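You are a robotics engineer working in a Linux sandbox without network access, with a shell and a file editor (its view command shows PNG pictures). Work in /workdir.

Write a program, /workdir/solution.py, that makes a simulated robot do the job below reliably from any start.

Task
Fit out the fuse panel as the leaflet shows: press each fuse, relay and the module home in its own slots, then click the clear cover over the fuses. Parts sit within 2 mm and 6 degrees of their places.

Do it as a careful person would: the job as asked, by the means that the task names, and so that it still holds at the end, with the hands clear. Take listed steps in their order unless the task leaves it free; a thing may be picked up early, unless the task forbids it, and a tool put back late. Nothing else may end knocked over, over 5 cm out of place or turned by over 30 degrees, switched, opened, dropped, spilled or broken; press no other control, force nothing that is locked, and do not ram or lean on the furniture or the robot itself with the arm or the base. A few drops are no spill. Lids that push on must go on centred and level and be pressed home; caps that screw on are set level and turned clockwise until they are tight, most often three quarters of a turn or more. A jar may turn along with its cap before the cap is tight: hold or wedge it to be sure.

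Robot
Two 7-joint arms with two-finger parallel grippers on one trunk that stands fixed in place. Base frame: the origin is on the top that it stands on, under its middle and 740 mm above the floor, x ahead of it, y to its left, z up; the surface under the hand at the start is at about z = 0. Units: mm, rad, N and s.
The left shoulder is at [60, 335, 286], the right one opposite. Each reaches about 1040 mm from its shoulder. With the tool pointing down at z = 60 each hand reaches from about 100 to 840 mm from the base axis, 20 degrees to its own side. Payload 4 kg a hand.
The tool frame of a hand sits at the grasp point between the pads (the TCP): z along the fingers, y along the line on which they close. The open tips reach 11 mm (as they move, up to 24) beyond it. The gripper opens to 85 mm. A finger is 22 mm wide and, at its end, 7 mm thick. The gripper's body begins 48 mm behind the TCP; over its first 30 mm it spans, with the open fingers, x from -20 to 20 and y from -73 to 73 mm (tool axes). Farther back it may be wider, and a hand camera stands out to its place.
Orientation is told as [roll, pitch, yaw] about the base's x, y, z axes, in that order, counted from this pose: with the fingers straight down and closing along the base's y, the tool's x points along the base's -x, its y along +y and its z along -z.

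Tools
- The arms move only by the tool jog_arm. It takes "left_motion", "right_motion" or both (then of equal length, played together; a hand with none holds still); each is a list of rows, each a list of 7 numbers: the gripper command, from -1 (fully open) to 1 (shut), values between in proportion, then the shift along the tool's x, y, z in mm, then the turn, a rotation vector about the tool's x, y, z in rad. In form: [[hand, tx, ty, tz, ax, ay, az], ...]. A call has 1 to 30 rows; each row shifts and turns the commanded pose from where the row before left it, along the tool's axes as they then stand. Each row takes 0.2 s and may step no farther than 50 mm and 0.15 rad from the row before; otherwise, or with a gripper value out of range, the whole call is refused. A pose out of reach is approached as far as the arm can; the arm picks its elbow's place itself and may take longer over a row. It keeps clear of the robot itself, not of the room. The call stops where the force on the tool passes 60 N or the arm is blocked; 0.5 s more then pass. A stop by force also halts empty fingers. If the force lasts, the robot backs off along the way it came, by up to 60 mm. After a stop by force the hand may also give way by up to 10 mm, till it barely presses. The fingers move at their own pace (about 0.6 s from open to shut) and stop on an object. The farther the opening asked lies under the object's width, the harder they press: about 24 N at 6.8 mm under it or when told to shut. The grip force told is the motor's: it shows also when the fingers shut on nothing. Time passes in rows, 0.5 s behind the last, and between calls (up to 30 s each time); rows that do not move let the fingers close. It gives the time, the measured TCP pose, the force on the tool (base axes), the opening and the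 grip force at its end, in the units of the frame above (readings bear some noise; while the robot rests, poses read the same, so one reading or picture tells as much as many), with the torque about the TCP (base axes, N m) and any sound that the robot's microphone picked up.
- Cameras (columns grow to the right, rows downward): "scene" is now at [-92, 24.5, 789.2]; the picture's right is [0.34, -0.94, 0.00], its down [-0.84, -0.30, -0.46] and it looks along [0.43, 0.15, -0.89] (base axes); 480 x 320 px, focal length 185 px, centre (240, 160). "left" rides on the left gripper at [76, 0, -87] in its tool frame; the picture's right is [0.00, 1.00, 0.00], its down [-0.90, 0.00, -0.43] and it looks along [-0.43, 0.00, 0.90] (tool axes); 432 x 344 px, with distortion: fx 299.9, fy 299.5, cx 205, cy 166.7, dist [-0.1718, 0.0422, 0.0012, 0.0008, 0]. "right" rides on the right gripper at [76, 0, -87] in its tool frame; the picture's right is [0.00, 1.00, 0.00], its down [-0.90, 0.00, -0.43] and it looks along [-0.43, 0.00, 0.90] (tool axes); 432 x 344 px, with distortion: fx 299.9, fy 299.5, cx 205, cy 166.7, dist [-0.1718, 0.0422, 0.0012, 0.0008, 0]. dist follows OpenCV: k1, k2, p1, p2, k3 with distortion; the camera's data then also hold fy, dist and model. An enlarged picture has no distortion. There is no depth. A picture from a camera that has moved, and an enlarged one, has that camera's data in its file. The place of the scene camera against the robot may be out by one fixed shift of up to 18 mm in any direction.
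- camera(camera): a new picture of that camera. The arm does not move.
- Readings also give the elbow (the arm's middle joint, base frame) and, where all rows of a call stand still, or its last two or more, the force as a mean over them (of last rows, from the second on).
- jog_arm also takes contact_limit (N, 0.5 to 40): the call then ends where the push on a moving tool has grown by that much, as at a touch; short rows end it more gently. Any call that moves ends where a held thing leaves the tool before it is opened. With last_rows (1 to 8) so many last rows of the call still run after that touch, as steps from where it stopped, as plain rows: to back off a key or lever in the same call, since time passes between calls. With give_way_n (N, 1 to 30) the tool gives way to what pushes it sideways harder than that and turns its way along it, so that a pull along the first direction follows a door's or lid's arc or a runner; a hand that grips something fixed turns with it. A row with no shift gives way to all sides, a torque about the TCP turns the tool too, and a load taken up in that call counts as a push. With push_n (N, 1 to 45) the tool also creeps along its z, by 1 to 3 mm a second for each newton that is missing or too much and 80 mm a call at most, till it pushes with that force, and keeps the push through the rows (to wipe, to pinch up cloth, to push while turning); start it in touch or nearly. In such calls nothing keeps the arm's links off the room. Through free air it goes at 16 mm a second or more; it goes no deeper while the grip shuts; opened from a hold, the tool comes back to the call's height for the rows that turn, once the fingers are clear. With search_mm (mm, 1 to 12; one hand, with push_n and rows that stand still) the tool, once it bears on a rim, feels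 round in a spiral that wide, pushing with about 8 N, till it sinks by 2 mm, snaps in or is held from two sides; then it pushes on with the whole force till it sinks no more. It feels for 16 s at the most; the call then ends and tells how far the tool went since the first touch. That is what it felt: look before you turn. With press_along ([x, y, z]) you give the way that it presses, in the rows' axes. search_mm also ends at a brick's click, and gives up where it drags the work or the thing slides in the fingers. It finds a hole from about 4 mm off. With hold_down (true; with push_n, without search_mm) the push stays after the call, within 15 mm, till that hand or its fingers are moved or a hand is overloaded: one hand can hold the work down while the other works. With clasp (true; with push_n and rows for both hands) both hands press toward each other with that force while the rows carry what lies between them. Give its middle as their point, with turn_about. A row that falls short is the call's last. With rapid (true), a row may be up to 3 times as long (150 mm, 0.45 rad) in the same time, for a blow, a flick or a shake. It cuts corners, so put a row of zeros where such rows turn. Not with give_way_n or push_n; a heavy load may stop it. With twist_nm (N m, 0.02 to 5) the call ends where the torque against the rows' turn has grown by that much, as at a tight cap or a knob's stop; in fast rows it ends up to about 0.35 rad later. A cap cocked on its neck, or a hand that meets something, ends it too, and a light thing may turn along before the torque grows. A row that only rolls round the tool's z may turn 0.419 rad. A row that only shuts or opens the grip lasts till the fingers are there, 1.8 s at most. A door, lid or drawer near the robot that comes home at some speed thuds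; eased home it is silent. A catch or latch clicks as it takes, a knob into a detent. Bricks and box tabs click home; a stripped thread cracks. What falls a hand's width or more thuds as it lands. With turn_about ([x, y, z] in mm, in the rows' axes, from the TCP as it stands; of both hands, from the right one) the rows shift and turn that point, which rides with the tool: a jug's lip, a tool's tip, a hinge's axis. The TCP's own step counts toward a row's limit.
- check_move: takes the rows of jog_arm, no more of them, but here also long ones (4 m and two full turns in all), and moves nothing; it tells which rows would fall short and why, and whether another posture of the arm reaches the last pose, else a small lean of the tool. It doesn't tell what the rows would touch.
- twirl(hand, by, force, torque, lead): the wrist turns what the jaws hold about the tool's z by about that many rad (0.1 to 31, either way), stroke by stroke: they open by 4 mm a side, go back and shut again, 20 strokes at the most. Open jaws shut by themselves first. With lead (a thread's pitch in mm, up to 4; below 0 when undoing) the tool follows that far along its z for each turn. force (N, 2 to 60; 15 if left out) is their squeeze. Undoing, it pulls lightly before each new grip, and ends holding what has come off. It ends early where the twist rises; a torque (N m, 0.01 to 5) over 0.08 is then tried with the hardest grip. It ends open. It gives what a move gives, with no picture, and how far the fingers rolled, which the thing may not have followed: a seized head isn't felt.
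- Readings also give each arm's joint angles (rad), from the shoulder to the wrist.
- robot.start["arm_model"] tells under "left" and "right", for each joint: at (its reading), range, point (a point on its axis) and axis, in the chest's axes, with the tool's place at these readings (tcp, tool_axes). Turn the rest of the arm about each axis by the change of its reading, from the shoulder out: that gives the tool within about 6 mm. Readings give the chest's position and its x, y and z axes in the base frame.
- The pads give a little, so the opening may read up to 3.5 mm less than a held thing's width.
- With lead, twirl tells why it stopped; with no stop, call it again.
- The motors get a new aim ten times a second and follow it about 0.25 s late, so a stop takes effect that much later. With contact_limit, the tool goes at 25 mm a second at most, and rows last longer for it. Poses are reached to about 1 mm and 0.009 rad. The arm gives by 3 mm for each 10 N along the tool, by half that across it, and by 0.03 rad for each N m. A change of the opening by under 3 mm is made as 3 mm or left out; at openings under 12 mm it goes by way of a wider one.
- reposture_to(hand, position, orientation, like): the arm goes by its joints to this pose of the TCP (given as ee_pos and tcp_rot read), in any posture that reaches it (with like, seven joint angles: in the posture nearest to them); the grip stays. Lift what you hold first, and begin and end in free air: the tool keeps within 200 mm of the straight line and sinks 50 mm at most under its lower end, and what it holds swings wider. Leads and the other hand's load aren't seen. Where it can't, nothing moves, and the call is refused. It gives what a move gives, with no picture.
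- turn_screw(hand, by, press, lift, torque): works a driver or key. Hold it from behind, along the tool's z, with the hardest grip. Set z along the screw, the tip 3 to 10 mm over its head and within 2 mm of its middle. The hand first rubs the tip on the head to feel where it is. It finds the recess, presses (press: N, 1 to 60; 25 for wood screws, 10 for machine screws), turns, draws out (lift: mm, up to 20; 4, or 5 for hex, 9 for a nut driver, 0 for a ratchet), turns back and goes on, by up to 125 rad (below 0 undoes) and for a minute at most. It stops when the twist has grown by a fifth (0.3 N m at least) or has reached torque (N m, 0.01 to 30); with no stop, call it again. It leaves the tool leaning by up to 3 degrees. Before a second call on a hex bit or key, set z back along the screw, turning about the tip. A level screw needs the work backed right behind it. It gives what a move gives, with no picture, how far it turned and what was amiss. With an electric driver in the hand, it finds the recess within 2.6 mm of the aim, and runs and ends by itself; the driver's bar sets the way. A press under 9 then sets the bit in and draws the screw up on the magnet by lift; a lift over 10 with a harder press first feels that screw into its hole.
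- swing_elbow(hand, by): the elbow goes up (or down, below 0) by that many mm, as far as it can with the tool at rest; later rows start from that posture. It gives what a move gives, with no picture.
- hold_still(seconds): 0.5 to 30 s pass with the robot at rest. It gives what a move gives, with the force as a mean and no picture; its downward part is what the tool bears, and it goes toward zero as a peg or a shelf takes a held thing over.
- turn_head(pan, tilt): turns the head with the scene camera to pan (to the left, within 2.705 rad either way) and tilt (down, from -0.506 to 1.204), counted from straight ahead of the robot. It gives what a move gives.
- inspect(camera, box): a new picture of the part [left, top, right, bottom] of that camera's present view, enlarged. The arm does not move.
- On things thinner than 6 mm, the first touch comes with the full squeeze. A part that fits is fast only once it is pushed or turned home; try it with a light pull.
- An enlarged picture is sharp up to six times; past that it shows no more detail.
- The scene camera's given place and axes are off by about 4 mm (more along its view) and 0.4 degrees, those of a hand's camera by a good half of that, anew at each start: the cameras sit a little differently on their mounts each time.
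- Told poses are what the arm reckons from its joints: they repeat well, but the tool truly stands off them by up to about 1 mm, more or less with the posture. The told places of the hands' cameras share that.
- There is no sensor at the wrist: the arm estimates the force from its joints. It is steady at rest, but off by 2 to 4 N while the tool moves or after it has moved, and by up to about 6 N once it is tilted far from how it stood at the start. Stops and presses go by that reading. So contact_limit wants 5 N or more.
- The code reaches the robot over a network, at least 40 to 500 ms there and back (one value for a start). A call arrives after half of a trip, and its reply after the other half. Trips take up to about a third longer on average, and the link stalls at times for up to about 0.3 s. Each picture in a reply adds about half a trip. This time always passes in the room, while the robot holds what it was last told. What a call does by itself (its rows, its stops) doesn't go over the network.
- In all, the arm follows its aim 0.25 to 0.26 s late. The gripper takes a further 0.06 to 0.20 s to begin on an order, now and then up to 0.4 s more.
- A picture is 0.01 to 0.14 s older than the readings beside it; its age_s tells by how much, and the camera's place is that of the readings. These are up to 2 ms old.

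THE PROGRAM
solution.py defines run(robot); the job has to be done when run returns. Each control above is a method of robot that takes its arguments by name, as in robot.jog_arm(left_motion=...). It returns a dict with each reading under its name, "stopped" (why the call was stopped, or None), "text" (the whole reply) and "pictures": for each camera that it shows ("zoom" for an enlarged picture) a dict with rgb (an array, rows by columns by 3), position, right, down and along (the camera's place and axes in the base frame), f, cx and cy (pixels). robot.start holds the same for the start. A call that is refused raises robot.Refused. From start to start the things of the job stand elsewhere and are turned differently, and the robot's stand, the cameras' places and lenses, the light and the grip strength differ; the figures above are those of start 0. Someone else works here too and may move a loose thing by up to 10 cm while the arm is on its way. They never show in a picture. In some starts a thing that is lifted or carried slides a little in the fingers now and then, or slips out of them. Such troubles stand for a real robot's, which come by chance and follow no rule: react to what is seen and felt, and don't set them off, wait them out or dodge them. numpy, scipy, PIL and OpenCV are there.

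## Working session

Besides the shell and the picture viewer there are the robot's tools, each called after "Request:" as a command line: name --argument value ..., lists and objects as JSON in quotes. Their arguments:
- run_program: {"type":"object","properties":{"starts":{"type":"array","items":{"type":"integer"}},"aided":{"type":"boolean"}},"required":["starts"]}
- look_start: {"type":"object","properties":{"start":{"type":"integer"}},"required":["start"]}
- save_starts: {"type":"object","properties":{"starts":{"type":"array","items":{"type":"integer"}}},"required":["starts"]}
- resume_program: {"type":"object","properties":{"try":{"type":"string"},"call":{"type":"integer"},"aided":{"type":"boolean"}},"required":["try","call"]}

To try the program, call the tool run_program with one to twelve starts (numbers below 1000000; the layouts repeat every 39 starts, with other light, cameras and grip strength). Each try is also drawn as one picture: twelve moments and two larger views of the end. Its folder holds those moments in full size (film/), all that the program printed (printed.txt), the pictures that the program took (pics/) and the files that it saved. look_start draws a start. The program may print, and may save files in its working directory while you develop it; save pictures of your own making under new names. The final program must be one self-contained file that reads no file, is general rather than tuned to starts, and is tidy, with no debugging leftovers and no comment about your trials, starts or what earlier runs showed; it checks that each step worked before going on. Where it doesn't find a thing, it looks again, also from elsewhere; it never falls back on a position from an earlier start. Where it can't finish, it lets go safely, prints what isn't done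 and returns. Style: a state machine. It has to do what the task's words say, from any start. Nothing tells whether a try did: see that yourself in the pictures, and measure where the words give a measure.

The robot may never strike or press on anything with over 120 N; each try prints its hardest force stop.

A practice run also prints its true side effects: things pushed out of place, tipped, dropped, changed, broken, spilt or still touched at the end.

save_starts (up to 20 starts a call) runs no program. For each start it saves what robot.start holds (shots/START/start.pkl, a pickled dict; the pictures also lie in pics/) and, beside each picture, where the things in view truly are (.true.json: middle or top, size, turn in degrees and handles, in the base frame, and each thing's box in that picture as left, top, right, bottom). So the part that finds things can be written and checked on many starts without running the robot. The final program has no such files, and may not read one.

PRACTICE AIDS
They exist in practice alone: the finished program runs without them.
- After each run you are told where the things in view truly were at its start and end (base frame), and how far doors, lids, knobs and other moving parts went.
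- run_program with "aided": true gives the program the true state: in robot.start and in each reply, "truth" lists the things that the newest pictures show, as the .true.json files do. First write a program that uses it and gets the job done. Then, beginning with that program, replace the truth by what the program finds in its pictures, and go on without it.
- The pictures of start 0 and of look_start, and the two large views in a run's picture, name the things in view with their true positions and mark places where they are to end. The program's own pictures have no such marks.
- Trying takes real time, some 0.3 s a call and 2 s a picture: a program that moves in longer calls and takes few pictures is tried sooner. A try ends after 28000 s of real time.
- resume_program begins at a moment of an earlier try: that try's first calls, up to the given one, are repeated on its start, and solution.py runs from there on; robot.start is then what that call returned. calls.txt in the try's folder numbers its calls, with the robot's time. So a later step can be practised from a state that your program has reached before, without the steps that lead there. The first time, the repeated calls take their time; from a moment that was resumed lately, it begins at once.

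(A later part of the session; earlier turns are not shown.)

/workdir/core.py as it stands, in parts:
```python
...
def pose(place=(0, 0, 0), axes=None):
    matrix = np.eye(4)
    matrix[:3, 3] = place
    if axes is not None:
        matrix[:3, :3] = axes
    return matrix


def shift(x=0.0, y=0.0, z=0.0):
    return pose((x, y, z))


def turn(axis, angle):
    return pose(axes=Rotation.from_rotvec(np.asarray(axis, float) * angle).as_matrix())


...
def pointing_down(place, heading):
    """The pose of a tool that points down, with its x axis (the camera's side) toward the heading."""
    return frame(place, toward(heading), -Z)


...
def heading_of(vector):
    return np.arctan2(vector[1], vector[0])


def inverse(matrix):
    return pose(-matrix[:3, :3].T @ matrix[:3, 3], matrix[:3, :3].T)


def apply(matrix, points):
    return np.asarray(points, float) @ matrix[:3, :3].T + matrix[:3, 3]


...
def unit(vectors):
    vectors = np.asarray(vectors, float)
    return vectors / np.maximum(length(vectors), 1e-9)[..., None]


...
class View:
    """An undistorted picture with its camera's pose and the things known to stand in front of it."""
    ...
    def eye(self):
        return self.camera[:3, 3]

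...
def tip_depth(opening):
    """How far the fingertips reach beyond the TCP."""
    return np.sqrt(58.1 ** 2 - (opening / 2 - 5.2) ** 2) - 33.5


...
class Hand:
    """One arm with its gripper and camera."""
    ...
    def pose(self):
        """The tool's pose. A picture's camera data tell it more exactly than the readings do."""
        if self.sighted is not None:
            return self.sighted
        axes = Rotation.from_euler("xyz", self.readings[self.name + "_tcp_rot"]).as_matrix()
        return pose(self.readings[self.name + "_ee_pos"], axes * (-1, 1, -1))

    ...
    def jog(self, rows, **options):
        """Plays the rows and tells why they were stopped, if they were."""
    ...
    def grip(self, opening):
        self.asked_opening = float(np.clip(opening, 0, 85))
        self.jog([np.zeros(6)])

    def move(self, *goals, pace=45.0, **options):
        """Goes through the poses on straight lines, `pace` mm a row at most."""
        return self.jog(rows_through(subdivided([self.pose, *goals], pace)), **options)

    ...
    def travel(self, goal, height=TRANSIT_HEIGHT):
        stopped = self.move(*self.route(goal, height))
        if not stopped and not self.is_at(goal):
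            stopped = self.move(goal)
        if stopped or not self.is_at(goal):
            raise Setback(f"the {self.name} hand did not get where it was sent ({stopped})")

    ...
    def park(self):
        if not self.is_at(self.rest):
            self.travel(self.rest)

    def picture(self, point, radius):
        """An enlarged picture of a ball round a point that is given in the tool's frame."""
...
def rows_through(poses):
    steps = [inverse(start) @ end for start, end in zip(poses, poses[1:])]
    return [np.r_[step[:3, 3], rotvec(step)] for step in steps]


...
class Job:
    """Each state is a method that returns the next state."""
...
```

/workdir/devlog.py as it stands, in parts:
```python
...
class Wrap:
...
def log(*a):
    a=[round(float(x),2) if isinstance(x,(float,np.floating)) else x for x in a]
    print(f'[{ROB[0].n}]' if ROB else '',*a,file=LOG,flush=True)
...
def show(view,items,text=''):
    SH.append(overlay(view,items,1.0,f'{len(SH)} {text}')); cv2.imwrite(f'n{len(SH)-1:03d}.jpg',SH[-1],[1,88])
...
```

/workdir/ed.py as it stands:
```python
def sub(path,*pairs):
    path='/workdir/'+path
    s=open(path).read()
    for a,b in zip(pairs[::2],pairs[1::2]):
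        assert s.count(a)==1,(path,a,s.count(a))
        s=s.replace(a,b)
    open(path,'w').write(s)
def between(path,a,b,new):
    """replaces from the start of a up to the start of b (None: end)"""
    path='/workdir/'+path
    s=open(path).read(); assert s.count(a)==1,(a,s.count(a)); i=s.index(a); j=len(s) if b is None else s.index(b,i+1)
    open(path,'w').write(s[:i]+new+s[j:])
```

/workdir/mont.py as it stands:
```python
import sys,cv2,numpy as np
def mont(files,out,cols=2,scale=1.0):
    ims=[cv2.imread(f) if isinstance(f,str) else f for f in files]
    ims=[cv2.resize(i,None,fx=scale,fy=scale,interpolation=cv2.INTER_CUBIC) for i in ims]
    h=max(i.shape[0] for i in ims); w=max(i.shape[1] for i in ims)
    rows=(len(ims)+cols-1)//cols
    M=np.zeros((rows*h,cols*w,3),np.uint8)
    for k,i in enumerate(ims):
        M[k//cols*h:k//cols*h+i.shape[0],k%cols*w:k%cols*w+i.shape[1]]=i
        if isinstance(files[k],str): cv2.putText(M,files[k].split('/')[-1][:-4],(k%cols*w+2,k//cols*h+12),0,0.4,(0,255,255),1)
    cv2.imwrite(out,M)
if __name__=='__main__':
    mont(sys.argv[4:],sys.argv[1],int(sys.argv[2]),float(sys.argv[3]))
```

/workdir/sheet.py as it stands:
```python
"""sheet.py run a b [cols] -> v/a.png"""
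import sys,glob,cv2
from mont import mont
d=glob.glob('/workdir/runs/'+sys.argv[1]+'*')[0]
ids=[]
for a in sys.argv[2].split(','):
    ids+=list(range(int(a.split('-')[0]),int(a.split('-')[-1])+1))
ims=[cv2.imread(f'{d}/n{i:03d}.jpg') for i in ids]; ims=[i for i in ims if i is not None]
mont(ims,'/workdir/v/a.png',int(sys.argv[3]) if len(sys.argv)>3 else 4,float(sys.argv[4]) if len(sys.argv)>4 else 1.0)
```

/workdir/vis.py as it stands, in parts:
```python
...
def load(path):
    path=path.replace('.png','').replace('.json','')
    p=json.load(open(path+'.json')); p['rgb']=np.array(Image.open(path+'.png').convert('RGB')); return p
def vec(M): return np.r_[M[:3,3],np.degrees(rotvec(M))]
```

View /workdir/v/a.png

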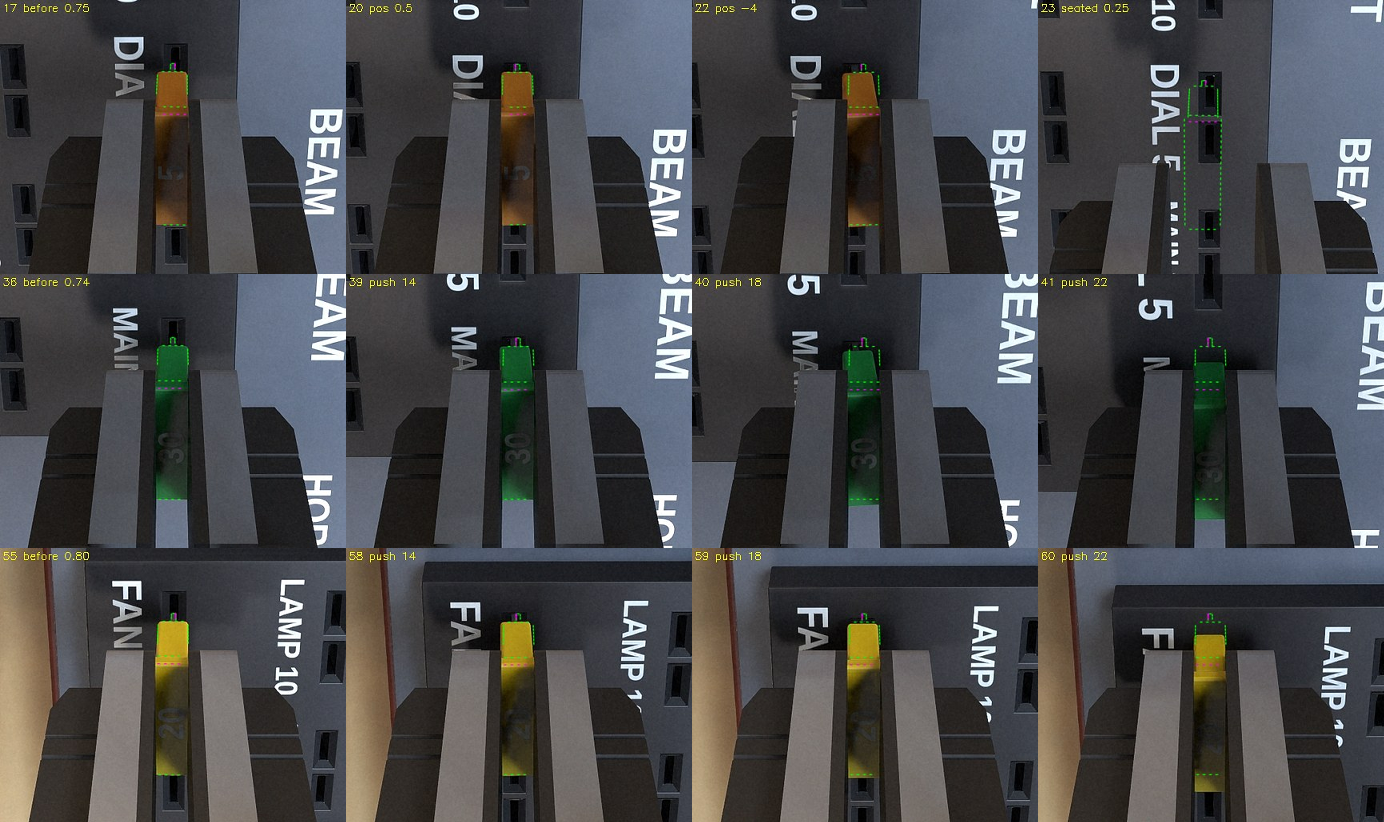

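```bash
cd /workdir
cat > solution.py <<'E'
import sys,os; sys.path.insert(0,'/workdir')
from core import *
from devlog import *
import pickle
def run(robot):
    st=dict(robot.start); st['pictures']=pickle.load(open('/workdir/shots/0/start.pkl','rb'))['pictures']
    robot=Wrap(robot); robot.start=st
    B=Hand(robot,dict(st),'right'); B.asked_opening=0
    B.picture((0,0,28),18); T0=B.pose; O=np.array([-.15,.06,9.03])
    inward=unit((B.shoulder-T0[:3,3])*(1,1,0))
    def at(p): return pose(np.array(p)-O)@T0
    def tell(t):
        p=B.picture((0,0,28),14); show(View(p,np.eye(4)),[],t); log(t,B.pose[:3,3]-T0[:3,3]+O,B.force,B.heard,B.readings['right_finger_force'])
    tell('start')
    B.move(at((0,0,5.5))); tell('mouth')
    B.jog(rows_through([at((0,0,5.5)),at(inward*.9+Z*-.5),at(inward*1.9+Z*-6.5)])); tell('fast')
    B.jog(rows_through([at(inward*1.9+Z*-6.5),at(inward*2.3+Z*-9)])); tell('more')
    B.jog([np.zeros(6)]*4,push_n=1.5); tell('relax')
    for i in range(4):
        B.jog([np.r_[0,0,-3,0,0,0]]); tell('pull')
E
```

```text
(no output)
```

Request:
resume_program --try "runs/014_start78" --call 102 --aided true

```text
start 78: the program ran to its end; ended at 180 s after 18 calls; force stops 0; side effects: fuse orange is still touched; picture: runs/016_start78/film.png
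truly, at the start (base frame, mm): red fuse middle [446.0, 232.0, 2.0], turned -110.0 degrees; orange fuse middle [389.0, 449.0, 2.0], turned 73.0 degrees; green fuse middle [323.0, 419.0, 2.0], turned -74.0 degrees; yellow fuse middle [423.0, 109.0, 2.0], turned 114.0 degrees; black relay middle [415.0, 49.0, 14.0], turned -55.0 degrees; blue relay middle [318.0, -171.0, 14.0], turned -49.0 degrees; black relay middle [177.0, 62.0, 14.0], turned -139.0 degrees; flasher relay middle [450.0, 175.0, 15.0], turned -73.0 degrees; ignition module middle [449.0, -54.0, 12.0], turned -87.0 degrees; fuse cover middle [375.0, 315.0, 18.0], turned -84.0 degrees; ignition holder middle [377.0, -52.0, 7.0], turned -90.0 degrees; relay holder middle [264.0, -62.0, 7.0], turned -90.0 degrees; fuse panel leaflet middle [599.0, 131.0, 133.0], turned -88.0 degrees; red banded input gear middle [312.0, -252.0, 10.0], turned -90.0 degrees; input shaft middle [442.0, -325.0, 59.0], turned -90.0 degrees; fuse holder middle [268.0, 333.0, 7.0], turned -90.0 degrees
truly, at the end (base frame, mm): red fuse middle [276.0, 201.0, 28.0], turned 90.0 degrees; orange fuse middle [259.0, 181.0, 43.0], turned 90.0 degrees; green fuse middle [323.0, 419.0, 2.0], turned -74.0 degrees; yellow fuse middle [423.0, 109.0, 2.0], turned 114.0 degrees; blue fuse middle [202.0, 245.0, 4.0], turned 28.0 degrees; purple fuse middle [132.0, 255.0, 2.0], turned 104.0 degrees; black relay middle [415.0, 49.0, 14.0], turned -55.0 degrees; blue relay middle [318.0, -171.0, 14.0], turned -49.0 degrees; black relay middle [177.0, 62.0, 14.0], turned -139.0 degrees; flasher relay middle [450.0, 175.0, 15.0], turned -73.0 degrees; ignition module middle [449.0, -54.0, 12.0], turned -87.0 degrees; fuse cover middle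 [375.0, 315.0, 18.0], turned -84.0 degrees; fuse holder middle [268.0, 333.0, 7.0], turned -90.0 degrees; relay holder middle [264.0, -62.0, 7.0], turned -90.0 degrees; ignition holder middle [377.0, -52.0, 7.0], turned -90.0 degrees; fuse panel leaflet middle [599.0, 131.0, 133.0], turned -88.0 degrees
```

```bash
cd /workdir && cat runs/016_start78/log.txt | cut -c1-200; python sheet.py 016_start78 0-8 5 0.7
```

```text
[2] start [-0.15  0.05  8.94] [ 0.3 -0.1  0.6] [] 36.8
[4] mouth [-0.19  0.15  6.76] [-0.2 -0.3  1.7] [] 36.4
[6] fast [-0.08  0.15  2.99] [-0.5 -2.  15.7] [] 36.8
[7]    > heard: snap
[8] more [ 0.05  0.16 -0.1 ] [-0.8 -1.6 15.2] ['snap'] 36.6
[10] relax [ 0.1   0.03 -0.24] [1.2 3.5 3. ] ['snap'] 37.1
[12] pull [ 0.11 -0.24  0.04] [ 1.9  6.1 -3.1] ['snap'] 36.3
[14] pull [ 0.03 -0.68  0.96] [ 1.9  5.2 -6.7] ['snap'] 35.9
[16] pull [-0.89 -2.38  7.99] [ 2.6  5.9 -9.9] ['snap'] 37.1
[18] pull [-0.84 -1.98 11.3 ] [-0.1 -0.9 -0.6] ['snap'] 36.9
```

View /workdir/v/a.png

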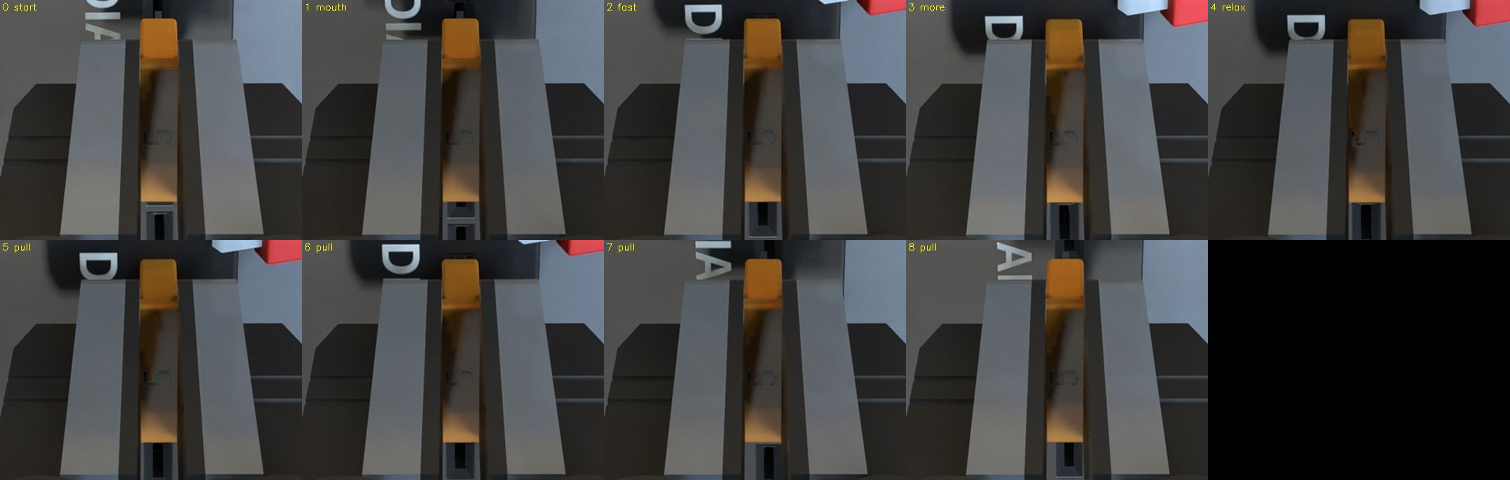

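```bash
cd /workdir
python - <<'E'
import pickle
s=pickle.load(open('shots/0/start.pkl','rb'))
print(s.keys()); print(s['arm_model'].keys()); print(s['arm_model']['right'])
E
cat > solution.py <<'E'
import sys,os; sys.path.insert(0,'/workdir')
from core import *
from devlog import *
def sag(h):
    m=h.robot.start['arm_model'][h.name]; M=np.eye(4); arms=[]
    for j,q in zip(m['joints'],h.readings[h.name+'_joint angles']):
        arms.append((apply(M,j['point']),M[:3,:3]@j['axis']))
        M=M@pose(j['point'])@turn(j['axis'],q-j['at'])@pose(-np.array(j['point']))
    tcp=apply(M,m['tcp'])
    J=np.array([np.cross(a,tcp-p) for p,a in arms])
    return J.T@(J[:,2]/np.array([2e6]*4+[5e5]*3)),tcp
def run(robot):
    robot=Wrap(robot); J=Job(robot)
    for h in J.hands: h.park(); h.grip(0); h.jog([np.zeros(6)]*3); log('ff',h.readings[h.name+'_finger_force'])
    if not os.getcwd().endswith('start39'): return
    h=J.right
    for p in [(200,-130),(200,-10),(274,138),(274,215)]:
        z=22 if p[1]>100 else 0
        if p==(200,-10): p=(160,0)
        top=pointing_down((*p,z+tip_depth(0)),heading_of(np.array(p)-h.shoulder[:2]))
        if z: top=shift(x=18 if p[1]<200 else 50)@top
        h.travel(shift(z=15)@top); h.move(shift(z=-3)@top,contact_limit=5); h.jog([np.zeros(6)]*3,push_n=3)
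        h.picture((0,0,20),20); T0=h.pose; F0=h.force; c,tcp=sag(h); c=c+.3*Z
        log(p,c,tcp+(0,0,286)-T0[:3,3],F0)
        last=T0
        for F in (10,20,30,0):
            g=pose(-c*F)@T0; h.jog(rows_through([last,g])+[np.zeros(6)]*2); last=g; h.picture((0,0,20),20)
            log(F,h.pose[:3,3]-T0[:3,3],h.force-F0,vec(inverse(T0)@h.pose)[3:])
        h.move(shift(z=30)@h.pose)
E
```

```text
dict_keys(['stopped', 'text', 'time_s', 'left_ee_pos', 'left_tcp_rot', 'left_ft_force', 'left_moment', 'left_grip_width', 'left_finger_force', 'left_joint angles', 'left_elbow', 'right_ee_pos', 'right_tcp_rot', 'right_ft_force', 'right_moment', 'right_grip_width', 'right_finger_force', 'right_joint angles', 'right_elbow', 'chest position', 'chest axes', 'head pan, tilt', 'pictures', 'arm_model'])
dict_keys(['left', 'right'])
{'at': [0.42726, 0.49515, -0.30665, 1.41686, 0.15219, 1.2514, 2.39267], 'range': [[-3.05433, 3.05433], [-2.19911, 2.19911], [-3.05433, 3.05433], [0.03491, 2.53073], [-3.05433, 3.05433], [-2.04204, 2.04204], [-3.05433, 3.05433]], 'point': [[60.0, -330.0, -128.3], [62.2, -334.9, 0.0], [155.9, -299.3, 185.1], [242.8, -253.0, 371.2], [384.0, -113.7, 306.9], [457.7, -45.2, 273.8], [457.9, -45.0, 106.3]], 'axis': [[0.0, 0.0, 1.0], [-0.4144, 0.9101, 0.0], [-0.4325, -0.1969, -0.8799], [-0.6368, 0.7576, 0.1435], [-0.6971, -0.6452, 0.3127], [-0.6794, 0.7338, -0.0006], [-0.0014, -0.0005, 1.0]], 'slides': [False, False, False, False, False, False, False], 'tcp': [458.1, -44.9, -35.7], 'tool_axes': [[-1.0, 0.0019, -0.0014], [0.0019, 1.0, 0.0005], [0.0014, 0.0005, -1.0]]}
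```

```bash
cd /workdir && python - <<'E'
from ed import *
sub('solution.py',"for j,q in zip(m['joints'],h.readings[h.name+'_joint angles']):","for at,point,axis,q in zip(m['at'],m['point'],m['axis'],h.readings[h.name+'_joint angles']):\n        j=dict(at=at,point=point,axis=axis)")
E
```

```text
(no output)
```

Request:
run_program --starts '[39,40,41,42,43,44]' --aided true

```text
start 39: the program ran to its end; ended at 86 s after 59 calls; force stops 1, the hardest at 60 N; side effects: none; picture: runs/017_start39/film.png
truly, at the start (base frame, mm): red fuse middle [446.0, 232.0, 2.0], turned -110.0 degrees; orange fuse middle [389.0, 449.0, 2.0], turned 73.0 degrees; yellow fuse middle [423.0, 109.0, 2.0], turned 114.0 degrees; black relay middle [415.0, 49.0, 14.0], turned -55.0 degrees; blue relay middle [318.0, -171.0, 14.0], turned -49.0 degrees; black relay middle [177.0, 62.0, 14.0], turned -139.0 degrees; flasher relay middle [450.0, 175.0, 15.0], turned -73.0 degrees; ignition module middle [449.0, -54.0, 12.0], turned -87.0 degrees; fuse cover middle [375.0, 315.0, 18.0], turned -84.0 degrees; ignition holder middle [377.0, -52.0, 7.0], turned -90.0 degrees; relay holder middle [264.0, -62.0, 7.0], turned -90.0 degrees; fuse panel leaflet middle [599.0, 131.0, 133.0], turned -88.0 degrees; fuse holder middle [268.0, 333.0, 7.0], turned -90.0 degrees; red banded input gear middle [312.0, -252.0, 10.0], turned -90.0 degrees; input shaft middle [442.0, -325.0, 59.0], turned -90.0 degrees; yellow banded input gear middle [357.0, -317.0, 10.0], turned -90.0 degrees
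truly, at the end (base frame, mm): red fuse middle [446.0, 232.0, 2.0], turned -110.0 degrees; orange fuse middle [389.0, 449.0, 2.0], turned 73.0 degrees; yellow fuse middle [423.0, 109.0, 2.0], turned 114.0 degrees; blue fuse middle [202.0, 245.0, 4.0], turned 28.0 degrees; black relay middle [415.0, 49.0, 14.0], turned -55.0 degrees; blue relay middle [318.0, -171.0, 14.0], turned -49.0 degrees; black relay middle [177.0, 62.0, 14.0], turned -139.0 degrees; flasher relay middle [450.0, 175.0, 15.0], turned -73.0 degrees; ignition module middle [449.0, -54.0, 12.0], turned -87.0 degrees; fuse cover middle [375.0, 315.0, 18.0], turned -84.0 degrees; fuse holder middle [268.0, 333.0, 7.0], turned -90.0 degrees; fuse panel leaflet middle [599.0, 131.0, 133.0], turned -88.0 degrees; ignition holder middle [377.0, -52.0, 7.0], turned -90.0 degrees; relay holder middle [264.0, -62.0, 7.0], turned -90.0 degrees; red scrap tray middle [265.0, 855.0, 13.0], turned -90.0 degrees

start 40: the program ran to its end; ended at 18 s after 7 calls; force stops 0; side effects: none; picture: runs/017_start40/film.png
truly, at the start (base frame, mm): red fuse middle [372.0, 97.0, 2.0], turned -154.0 degrees; orange fuse middle [385.0, 243.0, 2.0], turned -85.0 degrees; yellow fuse middle [280.0, 411.0, 2.0], turned -167.0 degrees; blue fuse middle [348.0, 468.0, 2.0], turned -121.0 degrees; purple fuse middle [423.0, 159.0, 2.0], turned -137.0 degrees; black relay middle [174.0, 266.0, 14.0], turned -60.0 degrees; blue relay middle [413.0, 45.0, 14.0], turned 172.0 degrees; black relay middle [271.0, -167.0, 14.0], turned 115.0 degrees; flasher relay middle [508.0, -54.0, 15.0], turned 127.0 degrees; ignition module middle [380.0, 315.0, 12.0], turned -96.0 degrees; fuse cover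 middle [24.0, 214.0, 18.0], turned -90.0 degrees; ignition holder middle [377.0, -52.0, 7.0], turned -90.0 degrees; relay holder middle [264.0, -62.0, 7.0], turned -90.0 degrees; fuse panel leaflet middle [589.0, 201.0, 133.0], turned -89.0 degrees; fuse holder middle [268.0, 333.0, 7.0], turned -90.0 degrees; red banded input gear middle [312.0, -252.0, 10.0], turned -90.0 degrees
truly, at the end (base frame, mm): orange fuse middle [385.0, 243.0, 2.0], turned -85.0 degrees; yellow fuse middle [280.0, 411.0, 2.0], turned -167.0 degrees; blue fuse middle [348.0, 468.0, 2.0], turned -121.0 degrees; black relay middle [174.0, 266.0, 14.0], turned -60.0 degrees; blue relay middle [413.0, 45.0, 14.0], turned 172.0 degrees; black relay middle [271.0, -167.0, 14.0], turned 115.0 degrees; flasher relay middle [508.0, -54.0, 15.0], turned 127.0 degrees; ignition module middle [380.0, 315.0, 12.0], turned -96.0 degrees; fuse cover middle [24.0, 214.0, 18.0], turned -90.0 degrees; output shaft middle [442.0, -379.0, 59.0], turned -90.0 degrees; blue banded output gear middle [267.0, -707.0, 10.0], turned -90.0 degrees; large knurled nut middle [432.0, -467.0, 8.0], turned 180.0 degrees; white banded output gear middle [372.0, -717.0, 10.0], turned -90.0 degrees; ball bearing middle [347.0, -397.0, 5.0], turned -90.0 degrees; ball bearing middle [272.0, -397.0, 5.0], turned -90.0 degrees; input shaft middle [442.0, -325.0, 59.0], turned -90.0 degrees

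start 41: the program ran to its end; ended at 18 s after 7 calls; force stops 0; side effects: none; picture: runs/017_start41/film.png
truly, at the start (base frame, mm): green fuse middle [369.0, 376.0, 2.0], turned -158.0 degrees; blue fuse middle [455.0, 449.0, 2.0], turned 116.0 degrees; black relay middle [279.0, 25.0, 14.0], turned 12.0 degrees; blue relay middle [396.0, 300.0, 14.0], turned -153.0 degrees; black relay middle [208.0, 0.0, 14.0], turned -164.0 degrees; flasher relay middle [142.0, 123.0, 15.0], turned 160.0 degrees; ignition module middle [451.0, 167.0, 12.0], turned 99.0 degrees; ignition holder middle [377.0, 148.0, 7.0], turned -90.0 degrees; red banded input gear middle [312.0, -52.0, 10.0], turned -90.0 degrees; input shaft middle [442.0, -125.0, 59.0], turned -90.0 degrees; fuse panel leaflet middle [605.0, 333.0, 133.0], turned -89.0 degrees; relay holder middle [264.0, 138.0, 7.0], turned -90.0 degrees; yellow banded input gear middle [357.0, -117.0, 10.0], turned -90.0 degrees; output shaft middle [442.0, -179.0, 59.0], turned -90.0 degrees; blue banded input gear middle [267.0, -122.0, 10.0], turned -90.0 degrees; shaft block middle [442.0, -152.0, 12.0], turned -90.0 degrees
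truly, at the end (base frame, mm): green fuse middle [369.0, 376.0, 2.0], turned -158.0 degrees; blue fuse middle [455.0, 449.0, 2.0], turned 116.0 degrees; black relay middle [279.0, 25.0, 14.0], turned 12.0 degrees; blue relay middle [396.0, 300.0, 14.0], turned -153.0 degrees; black relay middle [208.0, 0.0, 14.0], turned -164.0 degrees; flasher relay middle [142.0, 123.0, 15.0], turned 160.0 degrees; ignition module middle [451.0, 167.0, 12.0], turned 99.0 degrees; fuse holder middle [268.0, 533.0, 7.0], turned -90.0 degrees; yellow banded output gear middle [272.0, -612.0, 10.0], turned -90.0 degrees; blue banded output gear middle [267.0, -507.0, 10.0], turned -90.0 degrees; white banded output gear middle [372.0, -517.0, 10.0], turned -90.0 degrees; bearing plate middle [462.0, -536.0, 6.0], turned -90.0 degrees

start 42: the program ran to its end; ended at 18 s after 7 calls; force stops 0; side effects: none; picture: runs/017_start42/film.png
truly, at the start (base frame, mm): orange fuse middle [413.0, 431.0, 2.0], turned 16.0 degrees; green fuse middle [231.0, 226.0, 8.0], turned 25.0 degrees; purple fuse middle [374.0, 573.0, 2.0], turned -71.0 degrees; black relay middle [444.0, 160.0, 14.0], turned 45.0 degrees; blue relay middle [429.0, 257.0, 14.0], turned -146.0 degrees; black relay middle [441.0, 95.0, 14.0], turned 78.0 degrees; flasher relay middle [142.0, 115.0, 15.0], turned 77.0 degrees; ignition module middle [429.0, 342.0, 12.0], turned 102.0 degrees; fuse cover middle [431.0, 601.0, 18.0], turned 114.0 degrees; ignition holder middle [377.0, 148.0, 7.0], turned -90.0 degrees; input shaft middle [442.0, -125.0, 59.0], turned -90.0 degrees; red banded input gear middle [312.0, -52.0, 10.0], turned -90.0 degrees; relay holder middle [264.0,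 138.0, 7.0], turned -90.0 degrees; yellow banded input gear middle [357.0, -117.0, 10.0], turned -90.0 degrees; output shaft middle [442.0, -179.0, 59.0], turned -90.0 degrees; fuse panel leaflet middle [616.0, 352.0, 133.0], turned -92.0 degrees
truly, at the end (base frame, mm): orange fuse middle [413.0, 431.0, 2.0], turned 16.0 degrees; green fuse middle [231.0, 226.0, 8.0], turned 25.0 degrees; purple fuse middle [374.0, 573.0, 2.0], turned -71.0 degrees; black relay middle [444.0, 160.0, 14.0], turned 45.0 degrees; blue relay middle [429.0, 257.0, 14.0], turned -146.0 degrees; black relay middle [441.0, 95.0, 14.0], turned 78.0 degrees; flasher relay middle [142.0, 115.0, 15.0], turned 77.0 degrees; ignition module middle [429.0, 342.0, 12.0], turned 102.0 degrees; fuse cover middle [431.0, 601.0, 18.0], turned 114.0 degrees; fuse holder middle [268.0, 533.0, 7.0], turned -90.0 degrees; yellow banded output gear middle [272.0, -612.0, 10.0], turned -90.0 degrees; blue banded output gear middle [267.0, -507.0, 10.0], turned -90.0 degrees; white banded output gear middle [372.0, -517.0, 10.0], turned -90.0 degrees; bearing plate middle [462.0, -536.0, 6.0], turned -90.0 degrees

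start 43: the program ran to its end; ended at 19 s after 6 calls; force stops 0; side effects: none; picture: runs/017_start43/film.png
truly, at the start (base frame, mm): red fuse middle [358.0, 293.0, 2.0], turned -28.0 degrees; black relay middle [84.0, -39.0, 14.0], turned 50.0 degrees; blue relay middle [327.0, -190.0, 14.0], turned -87.0 degrees; black relay middle [55.0, -142.0, 14.0], turned 51.0 degrees; flasher relay middle [401.0, 3.0, 15.0], turned -115.0 degrees; ignition module middle [317.0, 77.0, 12.0], turned 85.0 degrees; fuse cover middle [350.0, 193.0, 18.0], turned 73.0 degrees; fuse panel leaflet middle [552.0, 135.0, 133.0], turned -88.0 degrees; fuse holder middle [218.0, 283.0, 7.0], turned -90.0 degrees; ignition holder middle [327.0, -102.0, 7.0], turned -90.0 degrees; relay holder middle [214.0, -112.0, 7.0], turned -90.0 degrees; input shaft middle [392.0, -375.0, 59.0], turned -90.0 degrees; red banded input gear middle [262.0, -302.0, 10.0], turned -90.0 degrees
truly, at the end (base frame, mm): red fuse middle [358.0, 293.0, 2.0], turned -28.0 degrees; black relay middle [84.0, -39.0, 14.0], turned 50.0 degrees; blue relay middle [327.0, -190.0, 14.0], turned -87.0 degrees; black relay middle [55.0, -142.0, 14.0], turned 51.0 degrees; flasher relay middle [401.0, 3.0, 15.0], turned -115.0 degrees; ignition module middle [317.0, 77.0, 12.0], turned 85.0 degrees; fuse cover middle [350.0, 193.0, 18.0], turned 73.0 degrees; output shaft middle [392.0, -429.0, 59.0], turned -90.0 degrees; large knurled nut middle [382.0, -517.0, 8.0], turned 180.0 degrees; input shaft middle [392.0, -375.0, 59.0], turned -90.0 degrees; ball bearing middle [297.0, -447.0, 5.0], turned -90.0 degrees; ball bearing middle [222.0, -447.0, 5.0], turned -90.0 degrees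; gearbox leaflet middle [580.0, -592.0, 133.0], turned -90.0 degrees; shaft block middle [392.0, -402.0, 12.0], turned -90.0 degrees; yellow banded input gear middle [307.0, -367.0, 10.0], turned -90.0 degrees; white banded output gear middle [322.0, -767.0, 10.0], turned -90.0 degrees

start 44: the program ran to its end; ended at 17 s after 7 calls; force stops 0; side effects: none; picture: runs/017_start44/film.png
truly, at the start (base frame, mm): orange fuse middle [406.0, 344.0, 2.0], turned 117.0 degrees; green fuse middle [476.0, 240.0, 2.0], turned 98.0 degrees; yellow fuse middle [334.0, 94.0, 2.0], turned 168.0 degrees; blue fuse middle [321.0, 7.0, 2.0], turned -60.0 degrees; black relay middle [311.0, -205.0, 14.0], turned 93.0 degrees; blue relay middle [391.0, -193.0, 14.0], turned -162.0 degrees; black relay middle [57.0, -87.0, 14.0], turned 177.0 degrees; flasher relay middle [400.0, 134.0, 15.0], turned -87.0 degrees; ignition module middle [387.0, 34.0, 12.0], turned -132.0 degrees; fuse cover middle [375.0, 231.0, 18.0], turned 17.0 degrees; fuse panel leaflet middle [558.0, -12.0, 133.0], turned -88.0 degrees; ignition holder middle [327.0, -102.0, 7.0], turned -90.0 degrees; relay holder middle [214.0, -112.0, 7.0], turned -90.0 degrees
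truly, at the end (base frame, mm): orange fuse middle [406.0, 344.0, 2.0], turned 117.0 degrees; green fuse middle [476.0, 240.0, 2.0], turned 98.0 degrees; yellow fuse middle [334.0, 94.0, 2.0], turned 168.0 degrees; blue fuse middle [321.0, 7.0, 2.0], turned -60.0 degrees; black relay middle [311.0, -205.0, 14.0], turned 93.0 degrees; blue relay middle [391.0, -193.0, 14.0], turned -162.0 degrees; black relay middle [57.0, -87.0, 14.0], turned 177.0 degrees; flasher relay middle [400.0, 134.0, 15.0], turned -87.0 degrees; ignition module middle [387.0, 34.0, 12.0], turned -132.0 degrees; fuse cover middle [375.0, 231.0, 18.0], turned 17.0 degrees; output shaft middle [392.0, -429.0, 59.0], turned -90.0 degrees; large knurled nut middle [382.0, -517.0, 8.0], turned 180.0 degrees; input shaft middle [392.0, -375.0, 59.0], turned -90.0 degrees; ball bearing middle [297.0, -447.0, 5.0], turned -90.0 degrees; ball bearing middle [222.0, -447.0, 5.0], turned -90.0 degrees; gearbox leaflet middle [580.0, -592.0, 133.0], turned -90.0 degrees
```

```bash
cd /workdir && cat runs/017_start39/log.txt | cut -c1-200; grep -h ff runs/017_start4*/log.txt | tr '\n' ' '
```

```text
[3] ff 22.4
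[7] ff 23.1
[9]    > stopped in row 1 (right hand): the force on the tool changed by as much as was asked; the commanded pose now lies on the row's line, as far along as the tool got
[11] (200, -130) [0.02 0.03 0.33] [-0.23 -0.73  0.95] [0.4 1.1 4. ]
[13] 10 [ 0.01  0.02 -0.02] [-0.5 -0.8  8.8] [0.   0.01 0.  ]
[15] 20 [-0.09  0.02 -0.04] [ 0.4  0.  17.5] [-0.02  0.11  0.01]
[17] 30 [-0.08  0.02 -0.04] [ 0.1 -0.6 26.2] [-0.03  0.11  0.01]
[19] 0 [ 0.01 -0.01  0.1 ] [-0.1  0.2 -2.9] [-0.01 -0.    0.  ]
[22]    > stopped in row 1 (right hand): the force on the tool changed by as much as was asked; the commanded pose now lies on the row's line, as far along as the tool got
[24] (160, 0) [0.02 0.07 0.37] [0.29 0.15 1.38] [-1.6  1.3  2.3]
[26] 10 [ 0.01 -0.07 -0.03] [-0.5 -0.3  9.9] [ 0.02  0.02 -0.02]
[28] 20 [-0.01 -0.09 -0.09] [-1.4 -0.2 17.1] [ 0.05  0.07 -0.03]
[30] 30 [-0.04 -0.06 -0.08] [ 0.2 -2.1 27. ] [-0.07  0.06 -0.02]
[32] 0 [-0.16  0.04  0.09] [-0.1  1.2  0.6] [ 0.04  0.16 -0.03]
[35]    > stopped in row 1 (right hand): the force on the tool changed by as much as was asked; the commanded pose now lies on the row's line, as far along as the tool got
[37] (274, 138) [0.05 0.11 0.46] [-0.07  0.51  1.52] [-1.4 -0.2  4.4]
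[39] 10 [-0.05 -0.06  0.04] [ 0.1 -0.6  6.2] [-0.06  0.12  0.01]
[41] 20 [-0.01 -0.06  0.  ] [ 0.  -1.5 14.6] [-0.12  0.22  0.01]
[43] 30 [-0.01 -0.08 -0.06] [-1.  -2.1 21.4] [-0.1   0.27  0.01]
[45] 0 [-0.   -0.18 -0.21] [-0.2 -0.3  0.2] [0.   0.01 0.  ]
[48]    > stops so far: 1, the hardest at 60 N | stopped in row 1 (right hand): the force on the tool passed its limit at 60 N (the readings are from after the stop); the commanded pose is now the mea
[49]    > stops so far: 1, the hardest at 60 N
[50] (274, 215) [0.06 0.12 0.52] [ 0.3  -0.91  0.54] [-0.1 -0.1  3.9]
[51]    > stops so far: 1, the hardest at 60 N
[52] 10 [-0.38 -0.11  0.13] [-1.3 -1.5  7. ] [ 0.04  0.12 -0.  ]
[53]    > stops so far: 1, the hardest at 60 N
[54] 20 [-1.81  0.46  0.08] [-2.2 -2.4 14.2] [ 0.12  0.24 -0.11]
[55]    > stops so far: 1, the hardest at 60 N
[56] 30 [-1.92  0.44  0.  ] [-3.1 -3.7 22.8] [ 0.1   0.37 -0.1 ]
[57]    > stops so far: 1, the hardest at 60 N
[58] 0 [-1.72  0.44  0.1 ] [-1.7  0.2  0.1] [ 0.2  -0.   -0.13]
[59]    > stops so far: 1, the hardest at 60 N
[3] ff 22.8 [7] ff 23.6 [3] ff 33.5 [7] ff 32.9 [3] ff 32.8 [7] ff 32.8 [3] ff 31.9 [6] ff 34.0 [3] ff 34.7 [7] ff 35.5 
```

```bash
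cd /workdir
ls shots/0/pics; python mont.py v/a.png 4 0.72 $(for i in 1 2 4 6 8 9 10 11 13 15 18 19; do echo shots/$i/pics/*scene.png; done)
```

```text
000_left.json
000_left.png
000_left.true.json
000_right.json
000_right.png
000_right.true.json
000_scene.json
000_scene.png
000_scene.true.json
```

View /workdir/v/a.png

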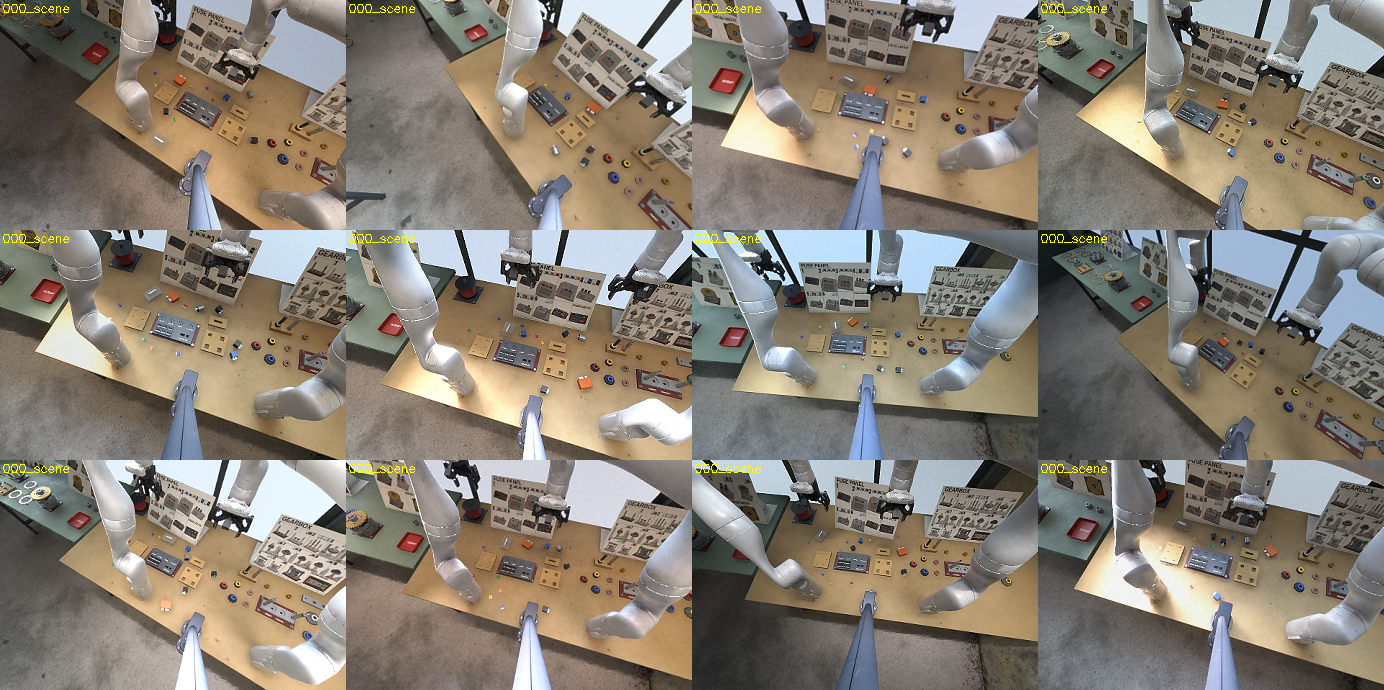

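```bash
cd /workdir && python - <<'E'
import json,glob,collections,numpy as np
D=collections.defaultdict(list)
for s in range(20):
    T={}
    for f in glob.glob(f'shots/{s}/pics/*.true.json'):
        j=json.load(open(f)); j=j if isinstance(j,list) else j.get('things',j)
        for t in j: T[t['name']]=t
    if 'relay holder' not in T: print('no',s); continue
    c=np.array(T['relay holder']['centre'])+(10,200,-7)
    for n,t in T.items():
        if 'centre' in t and not any(k in n for k in('fuse','relay','ignition')) or 'leaflet' in n: D[n].append((*(np.array(t['centre'])-c),*t.get('size',[0,0,0])))
for n,v in D.items():
    v=np.array(v)
    if v[:,2].max()>12 or abs(v[:,1]).min()<450: print(n,len(v),v[:,:3].min(0),v[:,:3].max(0),v[0,3:])
E
cat t2.py | head -40
```

```text
no 9
fuse panel leaflet 16 [ 315. -100.  133.] [360. 108. 133.] [420. 193. 265.]
input shaft 19 [ 168. -463.   59.] [ 168. -463.   59.] [ 29.  30. 109.]
red banded input gear 19 [  38. -390.   10.] [  38. -390.   10.] [46. 46. 19.]
output shaft 6 [ 168. -517.   59.] [ 168. -517.   59.] [ 22.  22. 109.]
from vis import *
L=pickle.load(open('runs/004_start0/log.pkl','rb'))[:9]+pickle.load(open('runs/007_start0/log.pkl','rb'))[6:]
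def pads(l):
    w=l.get('width',85); s=Shape(50)
    for k in(-1,1): s.box(24,20,-45,24,y=k*(w/2+9))
    return s,pose(*l['pose'])
V=[View(l['pic'],told(l['pic']),[pads(l)]) for l in L]
def panel(p):
    s=Shape(2.).box(120,190,p['pz'],22).box(p['bx'],p['by'],22,p['bz'],x=p['cx'],y=p['cy'],radius=.3).box(p['px'],p['py'],0,p['pz'],radius=1.,weight=.3)
    a,b=p['a'],p['b']
    for Yk in('y1','y2','y3'):
        for x,y,u,v in((0,p['sy'],a,b),(0,-p['sy'],a,b),(p['nx'],0,a,b),(8,0,b,a)): s.mark(u,v,22,p['rx']+x,p[Yk]+y)
    for x,y,u,v in((-2,p['fy'],a,b),(-2,-p['fy'],a,b),(7,0,b,a)): s.mark(u,v,22,p['fx']+x,p['y4']+y)
    s.mark(p['mt'],p['m1'],22,p['mx'],p['my']+10).mark(p['mt'],p['m2'],22,p['mx'],p['my']+p['ms'])
    for x in('x5','x6'):
        for y in('y5','y6','y7'):
            for k in(-1,1): s.mark(p['fa'],p['fb'],p['bz'],p[x],p[y]+k*4.65)
    return s
par=dict(pz=4,bx=49.3,by=81,bz=28,cx=-28.6,cy=45,px=126,py=226,a=8.7,b=3.3,y1=71,y2=25.5,y3=-20,y4=-69.5,sy=8.5,nx=-8.5,rx=32.5,fx=32.5,fy=7.5,mt=12.8,m1=22.5,m2=13.5,mx=-24.6,my=-55.3,ms=-14,x5=-39.4,x6=-13.7,y5=18,y6=45,y7=72,fa=3.6,fb=8)
S=panel(par); F=[search(S,[v],[shift(274,136,0)],4,[3,3,2,.01,.01,.01])[0] for v in V]
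keep=[i for i,f in enumerate(F) if f.score>.3 and i!=5]; print([(apply(f.pose,[0,0,22]),round(f.score,2)) for f in F])
V=[V[i] for i in keep]
par,W=bundle(panel,par,list(par),V,[F[i].pose for i in keep],[2,2,2,.005,.005,.005],6,1.2)
print(np.array([np.r_[apply(w,[0,0,22]),rotvec(w)*1000] for w in W]).T)
M=pickle.load(open('runs/007_start0/log.pkl','rb'))[:6]
mont([overlay(V[i],[(panel(par),W[i])],1.2) for i in (0,1,5)]+[cv2.resize(m['pic']['rgb'][...,::-1],None,fx=1.2,fy=1.2) for m in (M[0],M[2],M[4])],'v/a.png',3)
```

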